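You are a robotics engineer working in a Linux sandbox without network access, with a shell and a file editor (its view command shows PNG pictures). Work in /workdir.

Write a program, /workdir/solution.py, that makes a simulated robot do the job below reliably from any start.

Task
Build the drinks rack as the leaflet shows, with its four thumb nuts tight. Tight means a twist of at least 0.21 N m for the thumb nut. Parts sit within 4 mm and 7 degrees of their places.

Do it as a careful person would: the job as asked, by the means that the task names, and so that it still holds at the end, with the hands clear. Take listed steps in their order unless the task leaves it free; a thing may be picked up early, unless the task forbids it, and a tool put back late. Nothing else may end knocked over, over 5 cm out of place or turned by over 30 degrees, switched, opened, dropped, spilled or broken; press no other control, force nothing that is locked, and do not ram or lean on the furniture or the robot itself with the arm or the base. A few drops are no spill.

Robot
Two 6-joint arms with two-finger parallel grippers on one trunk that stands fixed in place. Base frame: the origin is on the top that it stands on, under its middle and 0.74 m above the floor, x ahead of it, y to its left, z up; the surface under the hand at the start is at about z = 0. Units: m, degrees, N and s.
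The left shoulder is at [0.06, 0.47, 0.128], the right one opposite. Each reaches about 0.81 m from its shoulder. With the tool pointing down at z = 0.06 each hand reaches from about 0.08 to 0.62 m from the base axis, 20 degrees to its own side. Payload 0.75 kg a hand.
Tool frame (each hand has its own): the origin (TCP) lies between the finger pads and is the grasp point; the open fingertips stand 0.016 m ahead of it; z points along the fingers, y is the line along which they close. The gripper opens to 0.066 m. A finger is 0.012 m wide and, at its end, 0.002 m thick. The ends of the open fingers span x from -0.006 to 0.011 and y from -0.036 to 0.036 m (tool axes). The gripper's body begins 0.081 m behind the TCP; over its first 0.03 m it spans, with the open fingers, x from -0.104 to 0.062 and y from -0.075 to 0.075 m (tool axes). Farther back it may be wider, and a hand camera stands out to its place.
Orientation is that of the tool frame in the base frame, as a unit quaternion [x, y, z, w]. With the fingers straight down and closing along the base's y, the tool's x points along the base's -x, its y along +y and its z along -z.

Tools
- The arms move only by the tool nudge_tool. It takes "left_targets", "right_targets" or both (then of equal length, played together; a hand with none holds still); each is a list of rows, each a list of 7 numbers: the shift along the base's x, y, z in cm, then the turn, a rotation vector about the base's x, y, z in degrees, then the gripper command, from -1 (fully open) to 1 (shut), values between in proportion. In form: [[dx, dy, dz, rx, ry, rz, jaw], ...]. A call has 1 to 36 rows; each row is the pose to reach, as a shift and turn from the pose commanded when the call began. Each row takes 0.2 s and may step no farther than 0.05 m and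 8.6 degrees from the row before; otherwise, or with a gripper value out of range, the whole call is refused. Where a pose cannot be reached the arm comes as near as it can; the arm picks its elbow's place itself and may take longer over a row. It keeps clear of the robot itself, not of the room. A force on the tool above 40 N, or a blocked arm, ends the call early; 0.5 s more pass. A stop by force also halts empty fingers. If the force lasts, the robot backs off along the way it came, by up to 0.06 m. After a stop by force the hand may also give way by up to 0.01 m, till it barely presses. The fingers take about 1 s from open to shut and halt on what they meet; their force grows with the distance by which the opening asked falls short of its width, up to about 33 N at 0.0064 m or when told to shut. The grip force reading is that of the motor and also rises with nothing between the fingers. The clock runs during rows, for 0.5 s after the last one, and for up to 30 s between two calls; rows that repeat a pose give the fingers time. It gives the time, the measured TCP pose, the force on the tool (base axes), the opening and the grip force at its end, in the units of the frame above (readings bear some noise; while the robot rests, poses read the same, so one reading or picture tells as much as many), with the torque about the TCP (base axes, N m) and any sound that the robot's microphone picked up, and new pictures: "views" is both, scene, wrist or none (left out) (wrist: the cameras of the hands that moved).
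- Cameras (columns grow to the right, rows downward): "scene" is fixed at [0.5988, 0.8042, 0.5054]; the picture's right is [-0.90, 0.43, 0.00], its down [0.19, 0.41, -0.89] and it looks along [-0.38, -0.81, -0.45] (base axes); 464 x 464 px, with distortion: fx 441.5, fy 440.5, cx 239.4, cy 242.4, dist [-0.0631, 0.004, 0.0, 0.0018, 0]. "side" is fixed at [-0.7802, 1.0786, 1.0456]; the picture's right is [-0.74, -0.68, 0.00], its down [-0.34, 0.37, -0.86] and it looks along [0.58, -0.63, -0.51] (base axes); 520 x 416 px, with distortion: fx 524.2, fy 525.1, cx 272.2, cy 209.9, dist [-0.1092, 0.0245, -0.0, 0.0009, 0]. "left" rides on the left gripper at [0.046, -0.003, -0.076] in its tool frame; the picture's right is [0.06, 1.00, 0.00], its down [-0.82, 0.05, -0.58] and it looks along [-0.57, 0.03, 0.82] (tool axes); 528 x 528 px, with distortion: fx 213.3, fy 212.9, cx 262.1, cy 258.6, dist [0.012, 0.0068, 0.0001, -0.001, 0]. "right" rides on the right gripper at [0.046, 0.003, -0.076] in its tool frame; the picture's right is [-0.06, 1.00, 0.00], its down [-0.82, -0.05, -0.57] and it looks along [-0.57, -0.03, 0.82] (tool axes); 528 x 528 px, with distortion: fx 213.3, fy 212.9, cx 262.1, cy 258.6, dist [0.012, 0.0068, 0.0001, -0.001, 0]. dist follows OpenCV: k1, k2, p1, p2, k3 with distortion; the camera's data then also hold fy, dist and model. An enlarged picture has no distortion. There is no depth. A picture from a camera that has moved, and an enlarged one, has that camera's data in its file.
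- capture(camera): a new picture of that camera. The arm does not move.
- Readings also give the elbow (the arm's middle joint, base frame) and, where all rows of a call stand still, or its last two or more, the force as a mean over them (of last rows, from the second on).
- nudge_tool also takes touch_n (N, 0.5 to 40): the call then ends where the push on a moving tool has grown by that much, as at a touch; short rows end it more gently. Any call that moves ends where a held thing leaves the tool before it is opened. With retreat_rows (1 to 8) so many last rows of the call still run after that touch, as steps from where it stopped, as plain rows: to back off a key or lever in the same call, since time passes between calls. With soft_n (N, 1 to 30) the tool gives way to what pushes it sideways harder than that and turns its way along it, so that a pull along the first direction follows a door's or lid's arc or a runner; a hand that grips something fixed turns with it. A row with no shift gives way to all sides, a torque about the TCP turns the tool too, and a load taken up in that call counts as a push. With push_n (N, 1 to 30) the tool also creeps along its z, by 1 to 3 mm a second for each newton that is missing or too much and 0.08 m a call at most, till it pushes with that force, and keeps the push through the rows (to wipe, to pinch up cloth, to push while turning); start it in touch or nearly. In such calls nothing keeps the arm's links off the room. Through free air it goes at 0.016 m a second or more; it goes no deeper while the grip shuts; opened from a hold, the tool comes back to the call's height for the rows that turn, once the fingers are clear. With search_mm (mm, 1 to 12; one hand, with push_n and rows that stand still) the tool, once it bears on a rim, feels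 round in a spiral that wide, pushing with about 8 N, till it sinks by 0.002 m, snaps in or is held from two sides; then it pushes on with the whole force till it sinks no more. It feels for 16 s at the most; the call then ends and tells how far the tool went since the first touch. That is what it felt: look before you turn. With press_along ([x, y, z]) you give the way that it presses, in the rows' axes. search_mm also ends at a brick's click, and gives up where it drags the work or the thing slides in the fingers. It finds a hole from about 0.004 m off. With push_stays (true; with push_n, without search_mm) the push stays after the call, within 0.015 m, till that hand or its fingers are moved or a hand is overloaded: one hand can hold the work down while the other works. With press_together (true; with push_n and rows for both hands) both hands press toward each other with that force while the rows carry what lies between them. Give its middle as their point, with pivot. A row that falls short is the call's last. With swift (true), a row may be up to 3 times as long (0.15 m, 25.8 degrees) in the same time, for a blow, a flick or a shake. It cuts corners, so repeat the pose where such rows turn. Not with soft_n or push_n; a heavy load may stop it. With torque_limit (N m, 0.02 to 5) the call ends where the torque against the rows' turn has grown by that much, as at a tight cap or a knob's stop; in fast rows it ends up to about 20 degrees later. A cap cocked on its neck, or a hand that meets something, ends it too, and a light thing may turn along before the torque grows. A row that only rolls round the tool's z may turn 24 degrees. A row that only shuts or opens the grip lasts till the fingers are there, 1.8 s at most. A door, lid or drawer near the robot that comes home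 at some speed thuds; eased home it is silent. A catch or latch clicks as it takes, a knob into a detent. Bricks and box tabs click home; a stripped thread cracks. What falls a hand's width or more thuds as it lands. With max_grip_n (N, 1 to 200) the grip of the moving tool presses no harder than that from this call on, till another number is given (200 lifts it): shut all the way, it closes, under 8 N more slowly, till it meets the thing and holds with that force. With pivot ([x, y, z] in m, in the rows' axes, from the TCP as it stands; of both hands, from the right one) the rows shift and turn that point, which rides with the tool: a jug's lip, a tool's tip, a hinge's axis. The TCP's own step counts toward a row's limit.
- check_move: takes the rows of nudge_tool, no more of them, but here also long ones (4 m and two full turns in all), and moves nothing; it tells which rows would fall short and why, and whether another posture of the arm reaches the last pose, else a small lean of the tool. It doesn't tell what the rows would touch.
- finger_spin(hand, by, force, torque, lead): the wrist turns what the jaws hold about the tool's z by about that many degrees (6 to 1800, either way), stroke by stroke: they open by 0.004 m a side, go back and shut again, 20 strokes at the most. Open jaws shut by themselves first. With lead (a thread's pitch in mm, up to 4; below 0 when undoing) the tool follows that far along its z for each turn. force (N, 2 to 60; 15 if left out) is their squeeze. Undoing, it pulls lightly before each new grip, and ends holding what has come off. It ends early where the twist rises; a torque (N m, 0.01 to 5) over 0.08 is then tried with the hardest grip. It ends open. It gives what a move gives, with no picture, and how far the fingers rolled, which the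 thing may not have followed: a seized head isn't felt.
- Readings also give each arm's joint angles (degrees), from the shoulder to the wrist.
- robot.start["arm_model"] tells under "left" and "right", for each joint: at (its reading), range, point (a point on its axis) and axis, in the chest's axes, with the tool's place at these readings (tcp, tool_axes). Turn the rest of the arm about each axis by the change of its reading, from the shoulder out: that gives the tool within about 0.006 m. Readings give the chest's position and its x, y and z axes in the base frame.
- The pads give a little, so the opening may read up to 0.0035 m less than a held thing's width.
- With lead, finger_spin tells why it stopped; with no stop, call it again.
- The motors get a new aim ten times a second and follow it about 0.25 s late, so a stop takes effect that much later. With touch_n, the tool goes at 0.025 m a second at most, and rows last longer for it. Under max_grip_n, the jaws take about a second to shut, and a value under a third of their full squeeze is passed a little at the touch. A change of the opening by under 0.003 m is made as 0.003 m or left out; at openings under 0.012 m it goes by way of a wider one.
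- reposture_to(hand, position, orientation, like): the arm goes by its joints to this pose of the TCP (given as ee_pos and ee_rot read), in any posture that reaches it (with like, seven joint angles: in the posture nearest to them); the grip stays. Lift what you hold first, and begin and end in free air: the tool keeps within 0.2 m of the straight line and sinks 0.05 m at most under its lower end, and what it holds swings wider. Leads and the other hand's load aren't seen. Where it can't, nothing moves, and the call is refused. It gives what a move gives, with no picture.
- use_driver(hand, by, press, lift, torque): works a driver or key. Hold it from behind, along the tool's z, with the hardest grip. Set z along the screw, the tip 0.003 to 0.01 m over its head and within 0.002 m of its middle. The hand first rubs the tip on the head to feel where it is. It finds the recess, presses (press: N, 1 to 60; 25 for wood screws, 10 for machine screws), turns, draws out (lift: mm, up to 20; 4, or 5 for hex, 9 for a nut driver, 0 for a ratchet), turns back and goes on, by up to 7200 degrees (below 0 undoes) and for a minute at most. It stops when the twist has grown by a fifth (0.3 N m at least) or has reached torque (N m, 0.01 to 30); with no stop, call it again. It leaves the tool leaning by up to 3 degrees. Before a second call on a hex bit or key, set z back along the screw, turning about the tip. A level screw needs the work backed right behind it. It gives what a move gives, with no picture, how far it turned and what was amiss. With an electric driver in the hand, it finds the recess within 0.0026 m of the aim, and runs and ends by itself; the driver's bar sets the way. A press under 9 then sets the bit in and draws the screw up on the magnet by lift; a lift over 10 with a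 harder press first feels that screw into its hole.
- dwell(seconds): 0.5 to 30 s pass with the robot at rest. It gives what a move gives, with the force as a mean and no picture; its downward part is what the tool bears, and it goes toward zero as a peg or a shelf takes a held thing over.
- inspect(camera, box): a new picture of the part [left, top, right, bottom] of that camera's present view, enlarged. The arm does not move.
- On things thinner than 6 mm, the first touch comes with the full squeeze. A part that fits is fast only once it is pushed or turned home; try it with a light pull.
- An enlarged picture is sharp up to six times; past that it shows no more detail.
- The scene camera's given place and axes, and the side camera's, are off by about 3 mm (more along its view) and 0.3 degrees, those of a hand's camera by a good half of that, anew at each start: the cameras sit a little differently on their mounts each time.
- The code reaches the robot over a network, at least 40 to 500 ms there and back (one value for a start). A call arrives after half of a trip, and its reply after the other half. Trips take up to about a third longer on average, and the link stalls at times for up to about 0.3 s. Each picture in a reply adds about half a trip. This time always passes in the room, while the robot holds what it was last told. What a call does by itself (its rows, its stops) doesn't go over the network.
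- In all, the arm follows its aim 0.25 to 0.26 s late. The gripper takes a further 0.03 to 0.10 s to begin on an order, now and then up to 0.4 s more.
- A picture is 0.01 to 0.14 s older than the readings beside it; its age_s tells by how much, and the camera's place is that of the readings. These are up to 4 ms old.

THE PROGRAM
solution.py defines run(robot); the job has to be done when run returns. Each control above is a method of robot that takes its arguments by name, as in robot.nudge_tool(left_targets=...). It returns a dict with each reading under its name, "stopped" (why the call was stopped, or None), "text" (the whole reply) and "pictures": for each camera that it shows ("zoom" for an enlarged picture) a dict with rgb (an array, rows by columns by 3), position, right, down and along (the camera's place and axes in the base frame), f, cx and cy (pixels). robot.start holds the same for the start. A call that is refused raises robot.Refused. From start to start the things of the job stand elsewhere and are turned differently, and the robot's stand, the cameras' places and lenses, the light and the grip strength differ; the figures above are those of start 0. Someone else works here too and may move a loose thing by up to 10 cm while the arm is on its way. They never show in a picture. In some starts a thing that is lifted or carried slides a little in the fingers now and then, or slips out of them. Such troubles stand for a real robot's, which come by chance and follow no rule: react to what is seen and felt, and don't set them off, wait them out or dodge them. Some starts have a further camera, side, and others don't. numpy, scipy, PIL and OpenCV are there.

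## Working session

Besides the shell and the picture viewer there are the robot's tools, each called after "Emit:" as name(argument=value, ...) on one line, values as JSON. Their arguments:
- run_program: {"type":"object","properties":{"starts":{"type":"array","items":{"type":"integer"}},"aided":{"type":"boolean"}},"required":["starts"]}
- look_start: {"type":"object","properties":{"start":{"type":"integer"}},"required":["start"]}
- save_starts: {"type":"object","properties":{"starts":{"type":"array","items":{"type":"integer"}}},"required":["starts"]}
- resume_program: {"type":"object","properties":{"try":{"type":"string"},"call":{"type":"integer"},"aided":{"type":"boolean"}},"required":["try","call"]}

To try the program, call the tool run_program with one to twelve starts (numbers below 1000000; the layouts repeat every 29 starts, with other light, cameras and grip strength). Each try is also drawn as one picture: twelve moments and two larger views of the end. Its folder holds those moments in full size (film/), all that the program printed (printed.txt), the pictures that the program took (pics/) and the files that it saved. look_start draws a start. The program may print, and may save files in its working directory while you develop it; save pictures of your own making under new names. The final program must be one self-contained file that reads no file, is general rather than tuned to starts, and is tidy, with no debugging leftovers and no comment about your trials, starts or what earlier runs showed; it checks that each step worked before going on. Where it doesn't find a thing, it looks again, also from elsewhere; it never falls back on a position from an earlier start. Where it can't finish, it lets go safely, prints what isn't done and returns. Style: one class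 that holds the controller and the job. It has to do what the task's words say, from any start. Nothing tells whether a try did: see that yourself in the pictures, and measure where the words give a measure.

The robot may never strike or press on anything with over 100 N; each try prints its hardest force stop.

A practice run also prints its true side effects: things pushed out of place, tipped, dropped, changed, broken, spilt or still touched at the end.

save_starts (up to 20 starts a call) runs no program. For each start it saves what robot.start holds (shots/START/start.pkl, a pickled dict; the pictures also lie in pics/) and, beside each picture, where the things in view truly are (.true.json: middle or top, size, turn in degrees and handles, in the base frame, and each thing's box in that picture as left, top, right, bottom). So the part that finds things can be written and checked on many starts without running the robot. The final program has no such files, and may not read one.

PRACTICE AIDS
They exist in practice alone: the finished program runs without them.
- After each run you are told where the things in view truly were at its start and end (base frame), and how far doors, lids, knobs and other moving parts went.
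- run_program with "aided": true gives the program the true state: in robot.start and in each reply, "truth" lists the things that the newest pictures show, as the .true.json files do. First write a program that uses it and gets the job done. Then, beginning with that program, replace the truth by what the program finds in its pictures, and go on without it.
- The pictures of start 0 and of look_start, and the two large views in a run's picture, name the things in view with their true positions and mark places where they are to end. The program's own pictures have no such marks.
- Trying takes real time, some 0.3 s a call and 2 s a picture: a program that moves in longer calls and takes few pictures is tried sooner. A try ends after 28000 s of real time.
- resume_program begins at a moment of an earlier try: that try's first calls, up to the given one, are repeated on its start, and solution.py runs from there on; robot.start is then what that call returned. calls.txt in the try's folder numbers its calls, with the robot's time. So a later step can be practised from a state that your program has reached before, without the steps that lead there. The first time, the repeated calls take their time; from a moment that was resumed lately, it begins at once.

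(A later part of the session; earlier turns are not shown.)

View /workdir/start0/pics/000_scene.png

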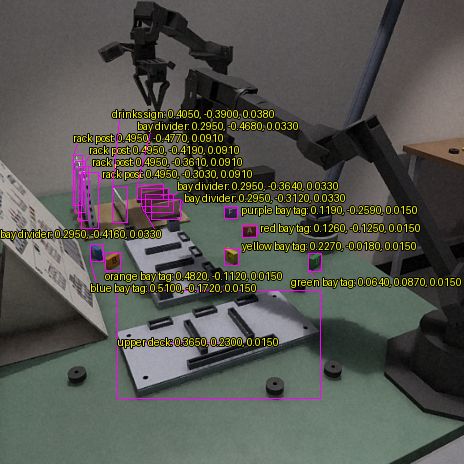

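```bash
cd /workdir; sed -n 500,584p runs/025_start0/out.txt | cut -c1-200; tail -5 runs/025_start0/out.txt | cut -c1-200; cat runs/025_start0/printed.txt | tail -5
```

```text
 492.9 #334   in hand 2 [ 2.41  0.72  3.41 -1.35 -1.2  -0.05]
 492.9 #334   short [-3.06 -0.84  1.21 -0.39  0.01 -0.16]
 498.9 #338   pic101 right base score 0.77 n 466 surprise 2.3 [ 0.51  0.21 -0.57 -0.07 -0.06 -0.06] 
 498.9 #338   pic101 right deck score 0.81 n 988 surprise 0.9 [ 0.44  0.27 -0.83 -0.14 -0.15 -0.03] 
 498.9 #338   TRUTH deck est-true [-4.71  1.99 -0.4 ] yaw 0.3 tilt 0.2 0
 498.9 #338   placed [-0.5  -0.41  0.59  0.11 -0.13 -0.12]
 498.9 #338 SAVED 338
 498.9 #338 PLAN nut left tilt 0 0.028 0.7 False [326.05 379.91  -0.16] [409.62  81.22 177.98]
 509.5 #341   pic102 left nut score 0.82 n 140 surprise 1.6 [ 0.96  1.31  1.67 -0.33  2.24 -3.06] 
 511.7 #343   pic103 left nut score 0.66 n 146 surprise 1.2 [-0.19  0.46  0.73 -0.08 -2.29  3.05] 
 515.0 #346   lined up [ 0.39 -0.12 -0.2   0.01  0.03  0.3 ]
 517.8 #348   gripped 0.0267 32.8 [ 0.37 -1.08  3.04 -0.23 -0.19 -0.06]
 519.8 #351   pic104 left nut score 0.87 n 148 surprise 1.9 [ 0.87  0.28  0.45 -0.9   0.07 -0.03] 
 519.8 #351   in hand [ 0.05  0.56  3.16 -0.11 -0.68 -0.07]
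 529.6 #354   pic105 left deck score 0.74 n 283 surprise 1.4 [ 0.33 -0.12 -1.02 -0.04 -0.05 -0.12] 
 529.6 #355   pic106 left nut score 0.82 n 148 surprise 0.6 [ 0.12 -0.06  0.22  0.19  0.03 -0.11] 
 529.6 #355   in hand [-0.22  0.64  3.43 -0.06 -0.46 -0.17]
 533.5 #358   lined up [ 0.29  0.49  1.86  0.12 -0.18  0.11]
 535.0 #359   entered [-1.28 -0.42  1.6  -0.4   0.03 -0.45] [5.8, -6.7, 3.1]
 536.5 #360   seated [-0.48  0.01 -2.72  0.15  0.23 -0.29] [-5.3, 4.4, 0.5]
 536.5 #361   pic107 left deck score 0.75 n 289 surprise 1.7 [ 0.41 -0.93 -0.26  0.06 -0.03  0.01] 
 536.5 #362   pic108 left nut score 0.73 n 149 surprise 0.4 [ 0.07 -0.   -0.42 -0.45  0.06 -0.03] 
 536.5 #362   in hand [-0.07  0.66  3.13 -0.13 -0.9  -0.23]
 536.5 #362   short [-1.46  0.59 -2.32 -0.27  0.44 -0.24]
 541.9 #366   pic109 left deck score 0.45 n 350 surprise 2.1 [-0.89  0.39  0.47 -0.34 -0.24 -0.04] REJECT
 541.9 #366   pic109 left nut score 0.74 n 145 surprise 1.7 [-0.22 -1.15  1.61 -0.27  0.17 -0.3 ] 
 541.9 #366   placed [ 0.01  0.02 -1.38 -0.02 -0.19  0.32]
 546.2 #369   pic110 left nut score 0.73 n 139 surprise 1.2 [-0.    0.64  1.18 -0.26 -0.15  0.15] 
 551.0 #371   SCREW height 4.16 miss [-0.45 -0.49  0.22 -0.46 -0.11 -0.29] 0.0249
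 552.5 #372   REPLY left stopped in row 5 (left hand): the torque grew by the amount asked; the commanded pose is now the measured one []
 554.2 #373     roll 16.8 [-1.73 -0.44  0.3 ] 0.0249 [0.2, 0.3, -0.11]
 558.4 #376   pic111 left nut score 0.73 n 193 surprise 0.8 [ 0.13  0.26 -0.06 -0.46 -0.29 -0.18] 
 561.8 #378   SCREW height 4.31 miss [-0.14 -2.17  0.08  0.34  0.1   0.32] 0.0252
 569.7 #379     roll 64.4 [ 0.83 -1.56 -0.07] 0.0255 [-0.2, 0.32, 0.57]
 575.0 #383   pic112 left nut score 0.19 n 172 surprise 1.7 [-1.34 -1.04  0.48  0.07 -0.04 -0.03] REJECT
 575.0 #383 TROUBLE a nut is not on its stud
 581.1 #388   pic113 left nut score 0.61 n 148 surprise 1.4 [-3.93 -1.84 -0.79 -0.3  -0.79  0.82] 
 585.5 #390   SCREW height 4.21 miss [-2.13  0.36  0.37 -0.61 -0.33 -0.04] 0.0255
 586.9 #391   REPLY left stopped in row 4 (left hand): the torque grew by the amount asked; the commanded pose is now the measured one []
 588.6 #392     roll 5.1 [-2.4   2.63  0.28] 0.0252 [0.02, 0.03, -0.14]
 593.0 #395   pic114 left nut score 0.80 n 202 surprise 1.2 [ 1.03 -0.14 -0.66  0.3   0.21  0.06] 
 597.8 #399   SCREW height 4.59 miss [ 0.44  0.54  0.15  0.02 -0.   -0.08] 0.0258
 599.4 #400   REPLY left stopped in row 4 (left hand): the torque grew by the amount asked; the commanded pose is now the measured one []
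 601.1 #401     roll 0.1 [ 0.52 -0.19  0.03] 0.0255 [0.16, 0.0, 0.04]
 608.1 #405 SAVED 405
 608.1 #405 PLAN nut left tilt 0 0.028 0.0 False [141.12 149.17  -0.11] [301.26  81.92 177.79]
 615.2 #408   pic115 left nut score 0.89 n 144 surprise 2.0 [-1.29 -0.48  1.21  0.02 -0.17 -0.04] 
 617.4 #410   pic116 left nut score 0.75 n 146 surprise 1.7 [ 0.1  -0.05  0.83 -0.08  2.26 -2.98] 
 620.6 #413   lined up [0.45 0.55 0.09 0.08 0.18 0.24]
 623.4 #415   gripped 0.0264 32.8 [ 0.18  1.14  2.96 -0.08  0.14  0.23]
 625.3 #418   pic117 left nut score 0.91 n 147 surprise 1.4 [ 0.6  -0.03  0.16 -0.16 -0.01  0.17] 
 625.3 #418   in hand [-0.85  0.43  3.06 -0.11 -0.16  0.14]
 633.2 #420   pic118 left deck score 0.21 n 314 surprise 2.7 [-2.46 -0.11 -0.23  0.01  0.1  -0.33] REJECT
 633.2 #421   pic119 left nut score 0.82 n 147 surprise 0.5 [ 0.1  -0.05 -0.01  0.27 -0.05  0.17] 
 633.2 #421   in hand [-0.81  0.48  3.09 -0.15  0.11  0.3 ]
 637.1 #424   lined up [-0.52 -0.8   1.17 -0.09  0.05  0.15]
 640.8 #428   lined up [ 0.83 -0.38 -0.23 -0.04 -0.11  0.05]
 644.5 #432   lined up [-0.55 -0.08  0.98 -0.04 -0.11  0.05]
 645.8 #433   entered [ 0.51 -1.53 10.65 -1.45 -0.78 -0.03] [1.2, -1.5, 14.5]
 647.8 #434   entered [-0.03  0.63  8.56 -0.77 -0.49  0.29] [0.4, -0.1, 16.5]
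 647.8 #435   pic120 left deck score 0.21 n 265 surprise 3.8 [-2.28  3.66  0.85 -0.21  0.34 -0.63] REJECT
 647.8 #436   pic121 left nut score 0.87 n 148 surprise 0.4 [ 0.09 -0.48 -0.26 -0.28  0.05 -0.1 ] 
 647.8 #436   in hand [-0.24  0.51  3.15 -0.15 -0.17  0.2 ]
 647.8 #436   short [-0.49  1.33  8.34 -1.01 -0.62  0.31]
 650.3 #438   pic122 left deck score 0.17 n 315 surprise 0.8 [-0.81  0.37  0.09 -0.02  0.02 -0.12] REJECT
 650.3 #439   pic123 left nut score 0.82 n 147 surprise 0.2 [ 0.03 -0.05  0.22 -0.09  0.03 -0.04] 
 650.3 #439   in hand [-0.32  0.53  3.36 -0.15 -0.26  0.15]
 654.1 #442   lined up [-0.47  0.3   0.97 -0.04  0.06 -0.1 ]
 655.4 #443   entered [ 0.79 -0.83 10.23 -1.36 -0.93  0.45] [1.8, -3.0, 12.2]
 657.2 #444   entered [-1.    1.25  7.96 -0.67 -0.38 -0.06] [-0.8, 2.8, 17.7]
 657.2 #445   pic124 left deck score 0.22 n 281 surprise 3.4 [-0.9   3.71  1.27 -0.13  0.54 -0.99] REJECT
 657.2 #446   pic125 left nut score 0.86 n 148 surprise 0.2 [ 0.01  0.05 -0.18  0.02  0.06 -0.09] 
 657.2 #446   in hand [-0.26  0.53  3.19 -0.15 -0.24  0.05]
 657.2 #446   short [-1.58  1.85  8.13 -0.66 -0.3  -0.  ]
 659.7 #448   pic126 left deck score 0.16 n 327 surprise 0.3 [ 0.41  0.11  0.04 -0.01  0.05 -0.  ] REJECT
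 659.7 #449   pic127 left nut score 0.83 n 148 surprise 0.2 [ 0.02 -0.04  0.15  0.04  0.03 -0.03] 
 659.7 #449   in hand [-0.32  0.54  3.33 -0.15 -0.21  0.  ]
 663.6 #452   lined up [-0.43  0.4   1.26 -0.15  0.04  0.1 ]
 665.0 #453   entered [ 0.92 -1.29  9.48 -1.14 -0.59  0.09] [2.0, -1.7, 14.5]
 666.9 #454   entered [ 0.52 -1.39  8.08 -1.14 -0.59  0.08] [0.9, -1.5, 18.9]
 666.9 #455   pic128 left deck score 0.16 n 289 surprise 2.7 [-0.33  3.03  0.98 -0.12  0.54 -0.84] REJECT
 666.9 #456   pic129 left nut score 0.87 n 148 surprise 0.2 [ 0.02  0.05 -0.16  0.01  0.02 -0.06] 
 666.9 #456   in hand [-0.26  0.55  3.18 -0.14 -0.2  -0.05]
 666.9 #456   short [ 0.28 -0.94  8.33 -1.13 -0.57  0.09]
 669.5 #458   pic130 left deck score 0.16 n 300 surprise 1.1 [ 0.25  1.54  0.73 -0.06  0.21 -0.33] REJECT
1413.0 #1082   in hand [-1.23  0.25  2.43 -0.1   1.15  0.1 ]
1413.0 #1082   short [ 0.7   1.04  0.77  0.76 -0.55 -0.18]
1418.0 #1086   pic322 left nut score 0.75 n 145 surprise 1.1 [ 0.29 -0.87 -0.51  0.09 -1.11 -0.55] 
1418.0 #1086   placed [ 0.63  0.19 -0.05  0.91  0.79 -0.18]
1418.0 #1086 SAVED 1086
Trying again: the nut does not go in.
Trying again: the nut does not go in.
Trying again: the nut does not go in.
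Trying again: the nut does not go in.
Not done: nut on the deck, nut on the deck, nut on the deck, sign on the deck, divider on the deck, divider on the deck, red on the deck, orange on the deck, yellow on the deck.
```

```bash
cd /workdir; grep -l finger_spin runs/*/calls.txt; for r in 019 020 021 022 023; do echo == $r; grep -hE "SCREW|spin|twist|roll" runs/${r}_start3/out.txt | cut -c1-260 | head -14; done
```

```text
runs/021_start3/calls.txt
== 019
== 020
== 021
fingers rolled: 360.0
fingers rolled: 210.0
== 022
 573.6 #1 start off [-3.62  1.46 22.9 ] roll -149.5 lag -0.51 tz 0.02 [-1.4, 2.2, -1.3] 0.026 32.5
 577.8 #5 hover off [ 1.39 -3.46 16.92] roll -149.2 lag -0.42 tz 0.07 [0.6, 0.2, 0.9] 0.026 33.0
 580.2 #6 down off [ 1.37 -2.02  7.59] roll -149.0 lag 0.08 tz -0.06 [3.8, -4.9, 1.9] 0.026 33.1
 582.2 #8   s0 off [ 0.96 -1.59  6.08] roll -130.5 lag 0.48 tz -0.09 [1.5, -3.0, -0.3] 0.026 32.8
 583.7 #9   s0 off [ 1.02 -1.46  6.12] roll -110.5 lag 0.47 tz -0.05 [4.8, -6.2, 2.6] 0.026 32.7
 585.1 #10   s0 off [ 1.46 -1.58  6.55] roll -90.7 lag 0.69 tz -0.04 [3.8, -5.5, 1.7] 0.026 33.1
 586.6 #11   s0 off [ 0.53 -1.07  7.03] roll -70.4 lag 0.42 tz -0.04 [1.9, -3.9, 1.1] 0.026 32.5
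 588.0 #12   s0 off [ 0.75 -0.88  6.63] roll -50.2 lag 0.23 tz -0.1 [4.6, -5.9, 1.8] 0.026 33.7
 589.5 #13   s0 off [ 0.78 -0.53  6.75] roll -30.7 lag 0.65 tz -0.03 [3.0, -4.8, 0.9] 0.026 32.5
 590.9 #14   s0 off [0.35 0.3  7.42] roll -10.3 lag 0.3 tz -0.04 [1.8, -2.5, -0.7] 0.026 32.8
 592.4 #15   s0 off [ 0.87 -0.25  7.64] roll 9.5 lag 0.52 tz -0.03 [3.6, -3.7, 1.5] 0.026 33.1
 593.9 #16   s0 off [0.65 0.06 7.83] roll 29.4 lag 0.58 tz -0.03 [0.7, -1.7, 0.3] 0.026 33.1
 595.3 #17   s0 off [0.88 0.7  8.34] roll 49.5 lag 0.51 tz -0.01 [0.3, -1.3, -0.6] 0.026 32.8
 596.8 #18   s0 off [1.3  0.15 8.56] roll 69.5 lag 0.47 tz -0.03 [2.8, -3.5, 0.9] 0.026 32.7
== 023
 876.9 #1 open off [ 0.    0.84 13.05] roll -150.1 lag 0.11 tz 0.029 [-2.0, 2.7, -0.9] 0.04 0.0 None 924.9
 880.4 #4 down off [ 0.7  -0.09  2.1 ] roll -150.1 lag 0.15 tz 0.05 [0.6, -0.4, -1.7] 0.04 0.0 None 926.4
 883.4 #6 shut off [0.4  0.52 4.5 ] roll -150.1 lag 0.14 tz 0.041 [0.0, 0.3, -0.1] 0.0262 33.5 None 931.2
 884.7 #7   s off [ 0.35 -0.02  4.44] roll -140.6 lag 0.63 tz -0.101 [3.4, -2.9, 0.2] 0.0262 33.0 None 933.2
 885.7 #8   s off [0.24 0.32 4.53] roll -134.8 lag 0.8 tz -0.093 [1.5, -2.1, 0.2] 0.0262 33.0 None 934.7
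 887.0 #9   s off [0.39 0.05 4.57] roll -128.6 lag 0.61 tz -0.062 [1.4, -1.7, -0.6] 0.0261 32.5 None 936.5
 888.0 #10   s off [0.16 0.32 4.74] roll -122.8 lag 0.84 tz -0.091 [0.1, 0.6, -0.2] 0.0261 32.8 None 938.0
 889.0 #11   s off [0.17 0.28 4.95] roll -117.1 lag 1.13 tz -0.131 [2.1, -1.8, -0.4] 0.0261 32.8 None 939.7
 890.3 #12   s off [0.15 0.17 5.04] roll -110.8 lag 0.8 tz -0.101 [2.3, -2.3, -0.7] 0.0261 33.0 None 941.5
 891.5 #13   s off [-0.1   0.39  5.87] roll -104.9 lag 0.86 tz -0.1 [-1.4, 0.8, -0.3] 0.0261 33.8 None 943.2
 892.6 #14   s off [-0.34  0.14  5.95] roll -98.6 lag 0.63 tz -0.098 [2.4, -1.3, -0.6] 0.0261 32.9 None 944.9
 893.6 #15   s off [-0.33  0.15  5.96] roll -92.9 lag 0.93 tz -0.152 [1.0, 0.1, -0.4] 0.0261 32.7 None 946.4
 894.7 #16   s off [-0.42  0.15  5.96] roll -87.1 lag 1.11 tz -0.217 [2.2, -2.5, -0.1] 0.0261 32.7 None 947.8
 895.8 #17   s off [-0.49  0.15  6.02] roll -81.1 lag 1.08 tz -0.321 [1.7, -1.8, -0.6] 0.0261 32.6 None 949.5grep: runs/019_start3/out.txt: No such file or directory
```

```bash
cd /workdir; grep -hE "SCREW|spin|twist|roll|REPLY|PLAN|TRUTH" runs/024_start3/out.txt | cut -c1-200 | head -100; grep -n "def roll" -A48 tmp/dev_024/skills.py
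```

```text
 523.9 #0 PLAN nut left tilt 0 0.028 0.1 False [505.79 447.03   0.  ] [371.46  78.21 177.57]
 581.1 #32   SCREW height 3.96 miss [-0.53 -0.19 -0.01 -0.1  -0.08  0.08] 0.0265
 595.6 #34     roll 289.8 [ 1.98  2.15 -0.66] 0.0263 [0.04, 0.03, 0.08]
 612.0 #41   SCREW height 3.85 miss [ 0.56  1.25  0.24 -0.05  0.16  0.52] 0.0264
 625.1 #43     roll 289.5 [ 3.35  2.79 -0.1 ] 0.0263 [-0.05, -0.09, 0.06]
 639.3 #48   SCREW height 2.88 miss [ 0.33 -0.24  0.93 -0.39  0.04 -1.82] 0.0268
 654.9 #50     roll 289.7 [3.07 2.33 0.13] 0.0268 [-0.07, -0.14, 0.09]
 669.0 #55   SCREW height 2.25 miss [-0.4  -0.71  0.83 -0.48  0.11 -1.76] 0.0264
 683.7 #57     roll 289.9 [3.65 2.37 0.44] 0.0263 [-0.14, -0.12, 0.04]
 701.1 #65   SCREW height 1.71 miss [ 0.51 -1.5  -2.15  0.02  0.23  0.12] 0.0264
 715.9 #67     roll 289.6 [ 3.74  1.47 -2.5 ] 0.0263 [0.07, -0.08, 0.05]
 733.1 #75   SCREW height 0.6 miss [ 0.75 -0.27 -0.55 -0.11 -0.11 -0.28] 0.0268
 746.3 #77     roll 289.7 [ 3.6   1.77 -0.35] 0.0268 [-0.08, -0.07, 0.09]
 760.4 #82   SCREW height -0.3 miss [-0.64 -0.38 -0.12 -0.15 -0.2  -1.91] 0.0266
 773.5 #84     roll 289.8 [ 1.9   1.65 -0.34] 0.0263 [-0.14, -0.07, 0.06]
 787.8 #89   SCREW height -1.1 miss [-0.73 -1.37  1.04 -0.3  -0.37 -2.06] 0.0265
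 796.0 #90   REPLY left stopped in row 24 (left hand): the torque grew by the amount asked; the commanded pose is now the measured one ['stopped in row 24 (left hand): the torque grew by the amount as
 797.8 #91     roll 135.0 [-2.78  3.18  1.65] 0.0265 [-0.03, 0.04, -0.12]
 806.3 #97   SCREW height -1.45 miss [-0.55  0.34  0.95 -0.08 -0.05  0.28] 0.0268
 817.3 #98   REPLY left stopped in row 27 (left hand): the torque grew by the amount asked; the commanded pose is now the measured one ['stopped in row 27 (left hand): the torque grew by the amount as
 819.1 #99     roll 34.3 [-0.46  1.65  1.12] 0.0262 [-0.03, -0.1, -0.08]
 826.5 #103 PLAN nut left tilt 0 0.028 0.0 False [206.71 347.75  -0.04] [260.16  78.61 177.92]
 885.5 #139   SCREW height 4.25 miss [ 0.5   0.86 -1.53  0.26 -0.06 -0.04] 0.0263
 899.4 #141     roll 289.9 [ 3.07  1.5  -1.73] 0.0263 [-0.01, -0.01, 0.04]
 915.6 #148   SCREW height 4.87 miss [ 0.6  -0.4   1.1  -0.29 -0.2   0.16] 0.0268
 928.0 #150     roll 289.5 [ 3.76 -0.12  0.99] 0.0268 [-0.08, 0.07, 0.06]
 943.2 #156   SCREW height 4.32 miss [ 1.66 -0.15 -0.6   0.06 -0.06  0.15] 0.0267
 955.7 #158     roll 289.7 [ 3.5 -0.2 -0.4] 0.0264 [0.0, 0.13, 0.07]
 970.9 #164   SCREW height 3.46 miss [ 0.56  0.31 -0.81  0.23 -0.06  0.02] 0.0263
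 983.6 #166     roll 289.6 [ 2.63  1.18 -0.61] 0.0262 [-0.13, 0.06, 0.07]
 999.0 #172   SCREW height 2.78 miss [ 0.94  0.1  -0.17 -0.09 -0.05  0.18] 0.0267
1011.3 #174     roll 289.6 [ 2.25  0.06 -0.31] 0.0266 [-0.11, 0.11, 0.1]
1026.7 #180   SCREW height 1.75 miss [ 0.42  0.6  -0.19 -0.08  0.11  0.22] 0.0268
1039.8 #182     roll 289.6 [ 1.64  0.76 -0.63] 0.0268 [-0.28, 0.13, 0.08]
1055.2 #188   SCREW height 1.23 miss [ 1.05  1.   -1.11  0.09  0.1   0.2 ] 0.0264
1067.9 #190     roll 289.5 [ 1.87  0.86 -0.94] 0.0262 [-0.27, 0.06, 0.07]
1083.2 #196   SCREW height 0.23 miss [ 0.14 -0.6  -0.3   0.07  0.1   0.28] 0.0266
1096.3 #198     roll 289.5 [ 2.07 -0.22 -0.44] 0.0265 [-0.31, 0.13, 0.1]
1110.7 #203   SCREW height -0.65 miss [-0.49 -2.11  0.45 -0.35  0.25 -2.  ] 0.0268
1118.0 #204   REPLY left stopped in row 16 (left hand): the torque grew by the amount asked; the commanded pose is now the measured one ['stopped in row 16 (left hand): the torque grew by the amount a
1119.9 #205     roll 88.5 [-4.27  1.88  0.46] 0.0268 [-0.01, -0.1, -0.06]
1128.7 #211   SCREW height -1.07 miss [-0.04 -0.39  0.68 -0.07 -0.1   0.05] 0.0268
1141.7 #212   REPLY left stopped in row 36 (left hand): the torque grew by the amount asked; the commanded pose is now the measured one ['stopped in row 36 (left hand): the torque grew by the amount a
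1143.5 #213     roll 49.8 [-0.47 -2.31  0.92] 0.0261 [-0.08, -0.09, -0.2]
1150.9 #217 PLAN nut right tilt 0 0.028 0.5 False [144.25  98.89  -0.02] [ 370.19 -211.94  178.09]
1214.2 #250   SCREW height 4.22 miss [ 1.65  0.77  0.19  0.11 -0.28  0.24] 0.0265
1226.6 #252     roll 289.8 [-1.15  4.5  -0.6 ] 0.0265 [0.03, -0.09, 0.06]
1241.8 #258   SCREW height 3.84 miss [-1.33  0.83 -0.56 -0.17 -0.16  0.13] 0.0261
1255.7 #260     roll 289.6 [-2.22  2.44 -0.94] 0.0261 [-0.03, 0.0, 0.05]
1273.2 #268   SCREW height 3.11 miss [-0.96 -0.41 -0.45 -0.19 -0.06 -0.09] 0.0267
1286.7 #270     roll 289.5 [-1.07  0.9  -0.74] 0.0266 [0.02, -0.06, 0.1]
1301.9 #276   SCREW height 2.37 miss [-0.27 -0.98  0.86 -0.08 -0.05  0.03] 0.0267
1314.7 #278     roll 289.4 [-0.67  0.94  0.4 ] 0.0267 [-0.04, -0.09, 0.03]
1330.0 #284   SCREW height 1.55 miss [ 0.32 -0.31  0.4   0.17 -0.27  0.22] 0.0262
1343.1 #286     roll 289.5 [-1.53  1.25 -0.43] 0.0262 [-0.04, -0.06, 0.05]
1358.5 #292   SCREW height 0.49 miss [-1.5  -0.3  -1.28 -0.08  0.4   0.31] 0.0267
1372.0 #294     roll 289.8 [-1.56  2.18 -1.84] 0.0267 [-0.01, -0.1, 0.1]
1387.2 #300   SCREW height -0.25 miss [ 0.37  0.    0.33 -0.08  0.18 -0.18] 0.0268
1400.8 #302     roll 289.5 [-0.52  2.41 -0.14] 0.0268 [-0.06, -0.21, 0.08]
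1416.0 #308   SCREW height -1.02 miss [-0.95 -0.31 -1.69 -0.31  0.28  0.05] 0.0262
1420.4 #309   REPLY right stopped in row 13 (right hand): the torque grew by the amount asked; the commanded pose is now the measured one ['stopped in row 13 (right hand): the torque grew by the amoun
1422.2 #310     roll 69.4 [-2.88 -2.31 -1.55] 0.0262 [-0.18, 0.24, -0.07]
1430.5 #315   SCREW height -0.7 miss [ 0.08 -1.   -1.65 -0.11  0.59 -0.13] 0.0268
1438.3 #316     roll 51.2 [-0.33  0.51 -1.92] 0.0267 [0.2, 0.03, 0.11]
1452.4 #324   SCREW height -1.27 miss [ 0.04  0.51 -0.43  0.15 -0.35  0.3 ] 0.0262
1453.8 #325   REPLY right stopped in row 3 (right hand): the torque grew by the amount asked; the commanded pose is now the measured one ['stopped in row 3 (right hand): the torque grew by the amount 
1455.6 #326     roll 3.9 [-0.05  0.4  -0.43] 0.0262 [-0.08, 0.08, -0.11]
1465.6 #331   SCREW height -1.21 miss [ 0.3   0.47 -1.3   0.36  0.22  0.04] 0.0265
1473.5 #332   REPLY right stopped in row 15 (right hand): the torque grew by the amount asked; the commanded pose is now the measured one ['stopped in row 15 (right hand): the torque grew by the amoun
1475.4 #333     roll 18.9 [ 0.59  0.55 -1.29] 0.0262 [-0.14, 0.01, -0.13]
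1483.0 #337 PLAN nut left tilt 0 0.028 6.1 True [238.04 454.22  -0.04] [140.  -0.   0.]
1539.6 #362 PLAN nut right tilt 0 0.028 0.0 False [139.84   0.03  -1.2 ] [ 258.49 -210.48  178.36]
1602.3 #397   SCREW height 3.99 miss [ 0.76  0.57  0.73  0.02  0.16 -0.2 ] 0.0264
1615.4 #399     roll 289.7 [-2.26  2.55  0.12] 0.0262 [-0.05, 0.27, 0.06]
1631.7 #406   SCREW height 3.88 miss [ 0.35  0.83  0.46  0.13  0.03 -0.12] 0.0265
1644.8 #408     roll 289.6 [-1.78  2.37 -0.17] 0.0264 [0.0, 0.24, 0.09]
1660.0 #414   SCREW height 3.08 miss [-0.8  -0.68 -0.54  0.01  0.01  0.33] 0.0268
1674.3 #416     roll 289.7 [-1.78  1.05 -0.85] 0.0268 [-0.04, 0.36, 0.04]
1689.5 #422   SCREW height 2.2 miss [0.32 0.56 1.16 0.01 0.01 0.24] 0.0263
1702.6 #424     roll 289.7 [-1.38  2.29  0.34] 0.0262 [-0.06, 0.01, 0.09]
1717.9 #430   SCREW height 1.28 miss [-0.37  0.84 -0.86 -0.11 -0.01 -0.27] 0.0265
1731.4 #432     roll 289.8 [-1.58  1.97 -1.5 ] 0.0265 [0.07, 0.23, 0.06]
1746.7 #438   SCREW height 0.55 miss [-0.01  0.22  0.76  0.22  0.04  0.25] 0.0268
1759.8 #440     roll 289.5 [-1.71  1.14 -0.14] 0.0268 [-0.01, 0.01, 0.06]
1776.0 #447   SCREW height -0.04 miss [-0.35 -0.13  0.13 -0.15  0.22 -0.04] 0.0263
1789.9 #449     roll 289.4 [-1.77  0.4  -0.28] 0.0262 [-0.01, 0.12, 0.1]
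1805.2 #455   SCREW height -0.98 miss [-1.41  0.26 -0.83  0.12  0.02  0.43] 0.0266
1811.3 #456   REPLY right stopped in row 17 (right hand): the torque grew by the amount asked; the commanded pose is now the measured one ['stopped in row 17 (right hand): the torque grew by the amoun
1813.1 #457     roll 94.8 [-1.94 -1.06 -0.94] 0.0266 [-0.11, 0.2, -0.07]
1820.7 #462   SCREW height -1.11 miss [-0.17 -0.09 -1.1  -0.38  0.16 -0.09] 0.0262
1828.5 #463     roll 51.0 [-0.7   0.31 -1.2 ] 0.0262 [0.2, 0.07, 0.17]
1840.8 #469   SCREW height -1.48 miss [-1.02  0.1  -1.16  0.06 -0.35  0.39] 0.0267
1842.2 #470   REPLY right stopped in row 3 (right hand): the torque grew by the amount asked; the commanded pose is now the measured one ['stopped in row 3 (right hand): the torque grew by the amount 
1844.1 #471     roll 5.4 [-1.11  0.13 -1.15] 0.0267 [0.01, -0.01, -0.09]
1855.1 #477   SCREW height -1.42 miss [ 0.16 -0.68 -0.35  0.13  0.33 -0.  ] 0.0263
1860.1 #478   REPLY right stopped in row 12 (right hand): the torque grew by the amount asked; the commanded pose is now the measured one ['stopped in row 12 (right hand): the torque grew by the amoun
1861.9 #479     roll 14.9 [ 0.07 -0.34 -0.34] 0.0263 [-0.1, -0.05, -0.1]
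1869.3 #483 PLAN sign right tilt 10 0.005 0.4 False [ 359.51 -391.82    8.05] [379.98 -67.54 172.4 ]
1875.1 #486   TRUTH sign est-true [ 4.44 -1.76  0.04] yaw -0.1 tilt 0.1 0
1900.8 #498   TRUTH sign est-true [ 6.71 -2.66 -0.02] yaw -0.2 tilt 0.5 0
245:    def roll(self, arm, angle, step=7.5 * DEG, **options):
246-        """Turns the wrist alone until it reads angle. False if it was stopped."""
247-        angles = np.linspace(arm.q[5], angle, int(abs(angle - arm.q[5]) / step) + 2)[1:]
248-        return self.follow(arm, [np.r_[arm.q[:5], a] for a in angles], free=False, **options)
249-
250-    def wrench(self, arm, nut, stroke):
251-        """One stroke on a nut that is on its stud, beginning and ending with open fingers. True if the twist rose."""
252-        self.roll(arm, -stroke.sweep / 2)
253-        self.loosen(self.base, doubts(.4, 0, 0, .1))
254-        self.loosen(nut, doubts(.4, 1, .5, 0))
255-        if not self.measure(self.photograph(arm, self.corners(nut), .02), nut, least=.4):
256-            raise RuntimeError('a nut is not on its stud')
257-        seat = apply(self.where(self.deck), np.r_[nut.T[:2, 3], FLOOR * MM])
258-        axes = pointing(np.arctan2(*(seat - arm.shoulder)[1::-1]), 0) @ spin(2, -stroke.sweep / 2)
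259-        T = pose(seat + .0125 * UP - axes @ (stroke.shift, 0, PAD[2]), axes)
260-        for _ in range(3):
261-            miss = self.miss(arm, T, PAD)
262-            if np.abs(miss[:3]).max() < 1.3 * MM:
263-                break
264-            self.glide(arm, T, free=miss[2] > -.003)
265-        self.set_fingers(arm, 0)
266-        self.log('  SCREW height', round(nut.T[2, 3] * 1000 - FLOOR, 2), 'miss', self.miss(arm, T, PAD) * U, arm.width)
267-        rose = self.holds(arm) and not self.roll(arm, stroke.sweep / 2, stroke.step, torque_limit=stroke.torque)
268-        self.log('    roll', round(arm.q[5] / DEG + stroke.sweep / 2 / DEG, 1), self.miss(arm, T, PAD)[:3] * 1000, arm.width, self.reply[arm.name + '_ft_torque'])
269-        rose = rose and 'torque' in arm.stop
270-        self.set_fingers(arm, NUT_WIDTH + .013)
271-        return rose
272-
273-    def tighten(self, arm, nut):
274-        """Runs a nut down its stud and pulls it tight."""
275-        snug = False
276-        for _ in range(16):
277-            stroke = PULL_TIGHT if snug else RUN_DOWN
278-            snug = self.wrench(arm, nut, stroke)
279-            if snug and stroke is PULL_TIGHT:
280-                self.let_go(arm)
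281-                return
282-        raise RuntimeError('a nut does not get tight')
```

```bash
cd /workdir; cut -c1-330 runs/021_start3/out.txt | tail -40; grep -n finger_spin runs/021_start3/calls.txt | cut -c1-250; echo; cut -c1-150 runs/023_start3/out.txt | sed -n 14,60p
```

```text
left_ee_rot: [0.719, 0.694, -0.008, -0.037]
left_ft_force: [1.3, 1.8, 0.2]
left_mean force: [0.39, 1.87, 1.35]
left_ft_torque: [-0.05, 0.01, -0.01]
left_gripper_width: 0.0
left_finger_force: 12.6
left_joint angles: [48.5, 29.6, 0.0, 56.1, 1.1, 98.5, -43.4]
left_elbow: [0.1929, 0.3201, 0.3591]
right_ee_pos: [0.2819, 0.024, 0.2445]
right_ee_rot: [-0.226, 0.835, 0.125, 0.485]
right_ft_force: [0.0, -0.3, -0.4]
right_mean force: [0.03, 0.03, 0.2]
right_ft_torque: [-0.02, 0.01, -0.03]
right_gripper_width: 0.066
right_finger_force: 0.2
right_joint angles: [80.1, 12.2, 0.0, 90.2, -61.1, 49.7, 79.9]
right_elbow: [0.081, -0.3499, 0.4089]
chest position: [-0.0001, 0.0001, 0.128]
chest axes: [[1.0, 0.0, 0.0], [0.0, 1.0, 0.0], [0.0, 0.0, 1.0]]
fingers rolled: 210.0
strokes: 3
stopped: the grip shut on nothing [ 12.58  17.17  -9.92   1.23   0.72 -34.06]
 668.5 #29 Traceback (most recent call last):
  File "solution.py", line 22, in run
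    s.carry_out(s.steps[10])
    ~~~~~~~~~~~^^^^^^^^^^^^^
  File "/workdir/dev/job.py", line 48, in carry_out
    self.move(thing, plan, None if plan.halt else step.parent)
    ~~~~~~~~~^^^^^^^^^^^^^^^^^^^^^^^^^^^^^^^^^^^^^^^^^^^^^^^^^
  File "/workdir/dev/job.py", line 38, in move
    self.put(plan.arm, thing, parent, slot)
    ~~~~~~~~^^^^^^^^^^^^^^^^^^^^^^^^^^^^^^^
  File "/workdir/dev/skills.py", line 182, in put
    return self.screw(arm, thing, tool)
           ~~~~~~~~~~^^^^^^^^^^^^^^^^^^
  File "solution.py", line 18, in screw
    raise RuntimeError('end')
RuntimeError: end

 668.5 #29 SAVED 319
316:316 611.0 s finger_spin
318:318 668.5 s finger_spin

 891.5 #13   s off [-0.1   0.39  5.87] roll -104.9 lag 0.86 tz -0.1 [-1.4, 0.8, -0.3] 0.0261 33.8 None 943.2
 892.6 #14   s off [-0.34  0.14  5.95] roll -98.6 lag 0.63 tz -0.098 [2.4, -1.3, -0.6] 0.0261 32.9 None 944.9
 893.6 #15   s off [-0.33  0.15  5.96] roll -92.9 lag 0.93 tz -0.152 [1.0, 0.1, -0.4] 0.0261 32.7 None 946.4
 894.7 #16   s off [-0.42  0.15  5.96] roll -87.1 lag 1.11 tz -0.217 [2.2, -2.5, -0.1] 0.0261 32.7 None 947.8
 895.8 #17   s off [-0.49  0.15  6.02] roll -81.1 lag 1.08 tz -0.321 [1.7, -1.8, -0.6] 0.0261 32.6 None 949.5
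 896.9 #18   s off [-0.34  0.02  6.05] roll -75.5 lag 1.53 tz -0.42 [-0.5, 0.0, -1.1] 0.0261 32.6 None 950.8
 897.9 #19   s off [-0.15 -0.08  6.15] roll -69.6 lag 1.59 tz -0.451 [0.5, -1.6, 0.3] 0.0262 33.0 None 952.2
 899.0 #20   s off [-0.38 -0.21  6.23] roll -63.7 lag 1.67 tz -0.521 [-2.4, 1.3, -0.8] 0.0263 33.0 None 953.8
 900.0 #21   s off [-0.86 -0.58  6.25] roll -57.6 lag 1.57 tz -0.449 [1.3, -2.4, 0.0] 0.0265 32.6 None 955.4
 901.1 #22   s off [-2.14 -0.47  6.1 ] roll -51.2 lag 1.2 tz -0.191 [-1.6, 1.8, 0.4] 0.0264 32.9 None 956.9
 902.2 #23   s off [-1.81 -0.06  6.22] roll -45.3 lag 1.32 tz -0.26 [0.5, -0.1, 1.0] 0.0259 32.4 None 958.4
 903.3 #24   s off [-2.21  0.14  6.11] roll -39.4 lag 1.36 tz -0.431 [1.1, 0.1, 2.0] 0.0259 32.4 None 959.7
 904.3 #25   s off [-2.79  1.66  6.1 ] roll -33.0 lag 1.02 tz -0.041 [-0.7, 3.8, -0.2] 0.0246 33.4 None 961.1
 905.5 #26   s off [-2.85  3.05  6.15] roll -27.1 lag 1.09 tz -0.119 [-0.3, 1.6, 1.5] 0.0235 33.1 None 962.7
 906.5 #27   s off [-2.44  3.78  6.05] roll -21.0 lag 0.99 tz -0.141 [-2.4, 5.2, -0.2] 0.0226 32.5 None 964.2
 907.5 #28   s off [-1.61  5.83  6.54] roll -14.8 lag 0.79 tz -0.011 [-3.5, 7.5, 0.1] 0.0197 32.8 None 965.9
 908.6 #29   s off [-0.19  7.31  6.94] roll -8.9 lag 0.9 tz -0.1 [-2.3, 6.5, 0.9] 0.0181 33.1 None 967.7
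 910.2 #30   REPLY left stopped in row 1 (left hand): the held thing left the tool; the commanded pose is now the measured one ['stopped in row 1 (lef
 912.0 #31 Traceback (most recent call last):
  File "solution.py", line 25, in run
    roll(a); rep(f'  s')
             ~~~^^^^^^^^
  File "solution.py", line 18, in rep
    s.say(w,'off',(apply(T,point*[0,0,1])-P[:3,3])*1000,'roll',round(arm.q[5]/DEG,1),'lag',round((arm.aim[5]-arm.q[5])/DEG,2),'tz',round(float(np.dot(
                                                                                                  ~~~~~~~^^^
TypeError: 'NoneType' object is not subscriptable

 912.0 #31 SAVED 515
```

```bash
cd /workdir; for r in 1 2 6; do echo "=== $r"; grep -hE "PLAN nut|TROUBLE|SCREW|roll|left the|deck score.*REJECT|nut score.*REJECT" runs/025_start$r/out.txt | awk '/PLAN nut/{f=1} f' | sed -E 's/REPLY [a-z]+ stopped in row ([0-9]+).*left the tool.*/LEFT row \1/' | cut -c1-125 | head -42; done
```

```text
=== 1
 570.6 #370 PLAN nut left tilt 0 0.028 0.0 False [131.39 152.07  -0.07] [415.99 125.54 177.76]
 621.2 #401   SCREW height 5.08 miss [-0.03  1.21 -1.42 -0.2  -0.08 -0.12] 0.0265
 624.4 #403     roll 8.3 [-0.02  0.95 -1.44] 0.0265 [0.03, 0.01, -0.06]
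 634.0 #410   SCREW height 5.37 miss [-0.23 -0.03  1.14  0.09 -0.35  0.08] 0.0261
 641.8 #411     roll 65.0 [0.6  0.1  1.12] 0.0261 [-0.05, 0.21, 0.13]
 650.5 #417   SCREW height 5.42 miss [ 0.08  0.21 -0.08 -0.05  0.4   0.1 ] 0.0261
 657.8 #419     roll 289.0 [ 2.86  1.98 -0.53] 0.0261 [0.03, -0.12, 0.07]
 667.8 #425   SCREW height 4.59 miss [-0.28 -0.53  0.03 -0.03  0.25  0.24] 0.0265
 674.9 #427     roll 289.1 [ 1.98  1.53 -0.63] 0.0265 [0.06, -0.02, 0.08]
 685.9 #434   SCREW height 3.72 miss [ 0.81  1.08  0.83  0.09 -0.16  0.18] 0.0269
 690.8 #436     roll 75.7 [-2.34  2.37  0.52] 0.0269 [0.08, -0.08, -0.04]
 698.7 #442   SCREW height 3.36 miss [-0.44  0.23  1.13 -0.24 -0.01  0.51] 0.0265
 706.5 #443     roll 64.7 [0.48 0.26 0.94] 0.0265 [-0.04, 0.15, 0.12]
 715.7 #449   SCREW height 3.1 miss [ 0.68 -0.31 -0.02 -1.06 -0.13  0.41] 0.0261
 722.8 #451     roll 288.5 [ 2.14  0.96 -0.8 ] 0.0261 [0.22, 0.12, 0.08]
 729.4 #455   pic127 left nut score 0.03 n 144 surprise 0.3 [-0.18  0.15 -0.04  0.03 -0.01 -0.  ] REJECT
 729.4 #455 TROUBLE a nut is not on its stud
 736.0 #460   pic128 left nut score 0.05 n 144 surprise 0.8 [-2.37 -1.36 -1.02 -0.04 -0.33  0.55] REJECT
 736.0 #460 TROUBLE a nut is not on its stud
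 737.5 #462   pic129 left nut score 0.06 n 140 surprise 2.1 [-5.89 -6.48 -4.12 -0.13 -0.99  1.86] REJECT
 737.5 #462 TROUBLE a nut is not on its stud
 745.0 #467   SCREW height 1.53 miss [ 0.48 -0.89  1.15 -0.4  -0.07  0.15] 0.0261
 752.2 #469     roll 288.4 [ 2.46 -0.75  0.64] 0.0261 [-0.14, -0.07, 0.03]
 758.9 #473   pic131 left nut score 0.04 n 206 surprise 0.6 [-0.56  0.01 -0.09  0.13  0.    0.15] REJECT
 758.9 #473 TROUBLE a nut is not on its stud
 771.3 #481   SCREW height 0.63 miss [-0.64 -0.1  -0.49  0.28  0.16  0.15] 0.0261
 778.8 #483     roll 288.4 [ 2.14  0.31 -0.74] 0.0261 [-0.07, -0.17, 0.03]
 788.8 #489   SCREW height 0.63 miss [ 0.28  0.37  0.79 -0.2   0.06  0.19] 0.0269
 795.9 #491     roll 288.5 [2.35 1.35 0.32] 0.0269 [0.06, -0.14, 0.11]
 805.8 #497   SCREW height 0.02 miss [-0.45 -1.22  0.53 -0.16 -0.25 -0.07] 0.0265
 813.4 #499     roll 288.3 [1.9  0.87 0.3 ] 0.0265 [-0.02, -0.08, 0.23]
 823.5 #505   SCREW height -0.69 miss [ 0.12  0.56 -0.9   0.01  0.33  0.15] 0.0265
 828.6 #507     roll 65.8 [ 9.87 12.27  2.92] 0.0 [0.0, -0.08, -0.11]
 832.7 #510   pic136 left nut score 0.05 n 182 surprise 0.6 [-0.4   0.25 -0.4  -0.12 -0.08 -0.05] REJECT
 832.7 #510 TROUBLE a nut is not on its stud
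 846.8 #519   SCREW height -1.48 miss [-0.16 -0.78 -2.13 -0.06 -0.07  0.01] 0.0265
 851.2 #520   LEFT row 10
 852.9 #521     roll 92.1 [ 8.72 11.55  3.47] 0.0 [0.0, -0.07, 0.0]
 857.5 #524   pic138 left nut score 0.07 n 179 surprise 1.0 [-0.94 -0.12 -0.08  0.05  0.02  0.07] REJECT
 857.5 #524 TROUBLE a nut is not on its stud
 870.4 #533   SCREW height -1.3 miss [ 0.08  0.74 -3.15  0.24  0.14 -0.06] 0.0269
 873.4 #535     roll 1.8 [ 0.3   1.19 -3.25] 0.0265 [0.07, -0.18, -0.31]
=== 2
 662.1 #415 PLAN nut left tilt 0 0.028 0.0 False [312.38 489.3    0.  ] [419.69 135.11 177.51]
 718.8 #451   pic145 left deck score 0.53 n 320 surprise 1.9 [ 0.51 -0.22 -0.06  0.01  0.27 -0.17] REJECT
 729.4 #457   SCREW height 3.6 miss [-0.5   0.41 -1.28  0.18  0.25 -0.17] 0.0266
 733.2 #459     roll 35.3 [-2.22  0.97 -0.95] 0.0266 [0.01, 0.06, -0.11]
 742.8 #466   SCREW height 4.4 miss [ 1.05 -0.63 -1.66 -0.08 -0.43  0.03] 0.0263
 750.6 #467     roll 65.4 [ 0.48  0.27 -1.73] 0.0263 [-0.18, -0.04, 0.12]
 759.8 #473   SCREW height 4.45 miss [-0.59  2.41 -0.68 -0.16  1.04  0.24] 0.0263
 767.0 #475     roll 289.6 [ 1.07  5.11 -1.25] 0.0263 [0.01, -0.11, 0.08]
 778.5 #482   SCREW height 3.78 miss [-1.8   0.91 -0.51  0.25  0.5  -0.  ] 0.027
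 781.9 #484     roll 5.0 [-1.58  1.48 -0.59] 0.027 [-0.02, 0.0, -0.07]
 790.2 #489   SCREW height 3.47 miss [ 0.07  0.48 -1.13  0.65 -0.24  0.02] 0.0263
 800.0 #490     roll 65.0 [ 0.92  0.2  -1.2 ] 0.0263 [-0.14, 0.1, 0.09]
 811.4 #498   SCREW height 3.12 miss [-0.79  0.57 -0.62  0.05 -0.03 -0.02] 0.0263
 815.4 #500     roll 43.1 [-2.78  0.96 -0.61] 0.0263 [0.06, 0.09, -0.02]
 825.2 #507   SCREW height 3.05 miss [-0.39 -0.98 -1.29  0.37 -0.36  0.15] 0.0266
 835.8 #508     roll 64.7 [ 0.6  -0.53 -1.49] 0.0266 [-0.01, 0.21, 0.08]
 845.1 #514   SCREW height 2.85 miss [ 1.08 -0.64 -0.28 -0.81  0.79  0.39] 0.0266
 852.7 #516     roll 289.1 [ 2.11  1.32 -1.26] 0.0266 [0.09, 0.02, 0.06]
 863.1 #522   SCREW height 2.27 miss [ 0.19 -0.25 -0.3  -0.45  0.5   0.21] 0.0266
 871.9 #524     roll 289.1 [ 1.02  0.47 -0.86] 0.0266 [-0.05, -0.04, 0.07]
 878.8 #528   pic155 left nut score 0.06 n 176 surprise 0.8 [-0.51 -0.   -0.06 -0.03  0.06  0.07] REJECT
 878.8 #528 TROUBLE a nut is not on its stud
 885.6 #533   pic156 left nut score 0.11 n 150 surprise 0.5 [-0.14  1.07  0.79 -0.02  0.1  -0.13] REJECT
 885.6 #533 TROUBLE a nut is not on its stud
 887.4 #535   pic157 left nut score 0.15 n 154 surprise 2.0 [-6.16 -5.33 -3.99 -0.47 -0.82  1.98] REJECT
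 887.4 #535 TROUBLE a nut is not on its stud
 889.1 #537   pic158 left nut score 0.13 n 165 surprise 1.7 [-6.21 -5.4  -3.55 -0.53 -0.6   2.17] REJECT
 889.1 #537 TROUBLE a nut is not on its stud
 890.8 #539   pic159 left nut score 0.11 n 161 surprise 0.4 [-0.43  0.53  0.96 -0.21  0.17 -0.01] REJECT
 890.8 #539 TROUBLE a nut is not on its stud
 892.5 #541   pic160 left nut score 0.13 n 191 surprise 1.8 [-9.6  -7.46 -5.45 -0.38 -1.68  2.36] REJECT
 892.5 #541 TROUBLE a nut is not on its stud
 894.3 #543   pic161 left nut score 0.09 n 186 surprise 0.3 [ 0.08  0.52 -0.19  0.16 -0.13 -0.25] REJECT
 894.3 #543 TROUBLE a nut is not on its stud
 896.0 #545   pic162 left nut score 0.09 n 194 surprise 0.1 [ 0.09  0.02 -0.06  0.03 -0.09 -0.08] REJECT
 896.0 #545 TROUBLE a nut is not on its stud
=== 6
 642.6 #377 PLAN nut left tilt 0 0.028 0.1 False [ 15.39 207.66  -0.02] [366.51  73.47 177.51]
 701.1 #409   SCREW height 4.87 miss [ 0.98  0.59 -0.84 -0.12 -0.19  0.16] 0.0267
 708.6 #411     roll 289.4 [ 4.67  2.79 -1.08] 0.0267 [-0.12, -0.09, 0.07]
 718.6 #416   SCREW height 4.53 miss [ 1.2  -0.57  0.87  0.06  0.02  0.06] 0.0264
 726.0 #418     roll 289.5 [5.45 2.11 0.36] 0.0264 [-0.07, -0.1, 0.09]
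 738.3 #425   SCREW height 3.64 miss [ 1.04 -0.8   0.07 -0.27 -0.15 -0.11] 0.0269
 741.8 #427     roll 9.4 [ 0.5  -0.76  0.05] 0.0269 [0.04, -0.03, -0.09]
 751.6 #433   SCREW height 3.68 miss [ 0.6  -0.21 -0.52  0.14 -0.25  0.41] 0.0265
 759.6 #434     roll 64.7 [ 1.79  0.57 -0.39] 0.0264 [-0.16, 0.0, 0.12]
 769.6 #440   SCREW height 3.55 miss [-0.22  0.4   0.43 -0.05 -0.14  0.23] 0.0264
 778.4 #442     roll 289.0 [4.23 2.86 0.26] 0.0264 [-0.03, -0.1, 0.11]
 789.4 #448   SCREW height 2.53 miss [ 0.96 -0.41 -1.24  0.25  0.35  0.38] 0.0269
 793.0 #450     roll 10.2 [ 0.47 -0.18 -1.44] 0.0269 [0.01, -0.04, -0.07]
 803.8 #457   SCREW height 2.4 miss [ 0.69 -0.27 -2.67 -0.02 -0.39  0.11] 0.0265
 811.5 #458     roll 64.5 [ 1.75  0.91 -2.74] 0.0264 [-0.04, 0.14, 0.06]
 821.4 #464   SCREW height 2.29 miss [-0.99  0.17  1.4  -0.05  0.4   0.21] 0.0264
 829.6 #466     roll 288.3 [2.27 3.66 0.8 ] 0.0264 [0.13, -0.08, 0.08]
 840.6 #472   SCREW height 1.58 miss [ 1.76 -1.35 -0.81 -0.04  0.23  0.03] 0.0269
 850.3 #474     roll 288.3 [ 3.24  2.26 -1.09] 0.0269 [0.14, -0.02, 0.07]
 862.5 #481   SCREW height 0.67 miss [-0.62  0.94  0.4  -0.13 -0.02  0.05] 0.0265
 868.2 #483     roll 82.8 [-3.39  3.36  0.11] 0.0264 [0.11, -0.02, -0.04]
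 877.1 #489   SCREW height 0.53 miss [ 0.35  0.06 -0.76  0.22  0.11  0.15] 0.0265
 884.8 #490     roll 63.8 [ 1.72 -0.04 -0.82] 0.0264 [0.1, 0.24, 0.11]
 895.0 #496   SCREW height 0.14 miss [ 0.91  0.34  0.66 -0.52  0.23  0.11] 0.0264
 898.9 #498     roll 27.8 [-0.16  0.39  0.56] 0.0264 [0.11, 0.01, -0.08]
 908.5 #504   SCREW height 0.14 miss [ 0.07  0.82 -0.42  0.35 -0.39  0.24] 0.0264
 916.0 #505     roll 63.5 [ 0.43  1.61 -0.64] 0.0264 [-0.11, -0.05, 0.1]
 926.0 #511   SCREW height -0.27 miss [-0.11  0.88  1.07 -0.33  0.58  0.07] 0.0264
 934.7 #513     roll 287.4 [1.35 2.49 0.41] 0.0264 [0.25, -0.1, 0.15]
 946.1 #519   SCREW height -1.0 miss [ 0.4  -1.62 -0.55 -0.24  0.49 -0.15] 0.027
 951.8 #521     roll 78.0 [-2.37  0.94  0.55] 0.0264 [0.02, 0.02, -0.18]
 960.9 #527   SCREW height -0.81 miss [-0.44  0.03 -0.77  0.09  0.09  0.14] 0.0264
 968.6 #528     roll 62.5 [ 0.77 -0.37 -0.32] 0.0265 [-0.06, 0.09, 0.23]
 970.7 #529 TROUBLE a nut does not get tight
 985.3 #537   SCREW height -1.56 miss [ 0.66 -0.66  1.39 -1.59 -0.55  0.24] 0.0264
 989.3 #538   LEFT row 14
 991.2 #539     roll 127.6 [11.78  5.35  8.68] 0.0 [0.03, 0.06, 0.07]
 997.2 #542   pic134 left nut score 0.19 n 196 surprise 4.3 [-3.6   1.49  1.4  -0.09  0.12  0.23] REJECT
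 997.2 #542 TROUBLE a nut is not on its stud
1012.5 #551   SCREW height 1.62 miss [ 1.16 -0.   -1.34 -0.26 -0.15  0.2 ] 0.0264
1015.7 #552   LEFT row 9
1017.7 #553     roll 82.0 [-16.47  -3.29  -0.21] 0.0 [-0.03, -0.02, 0.01]
```

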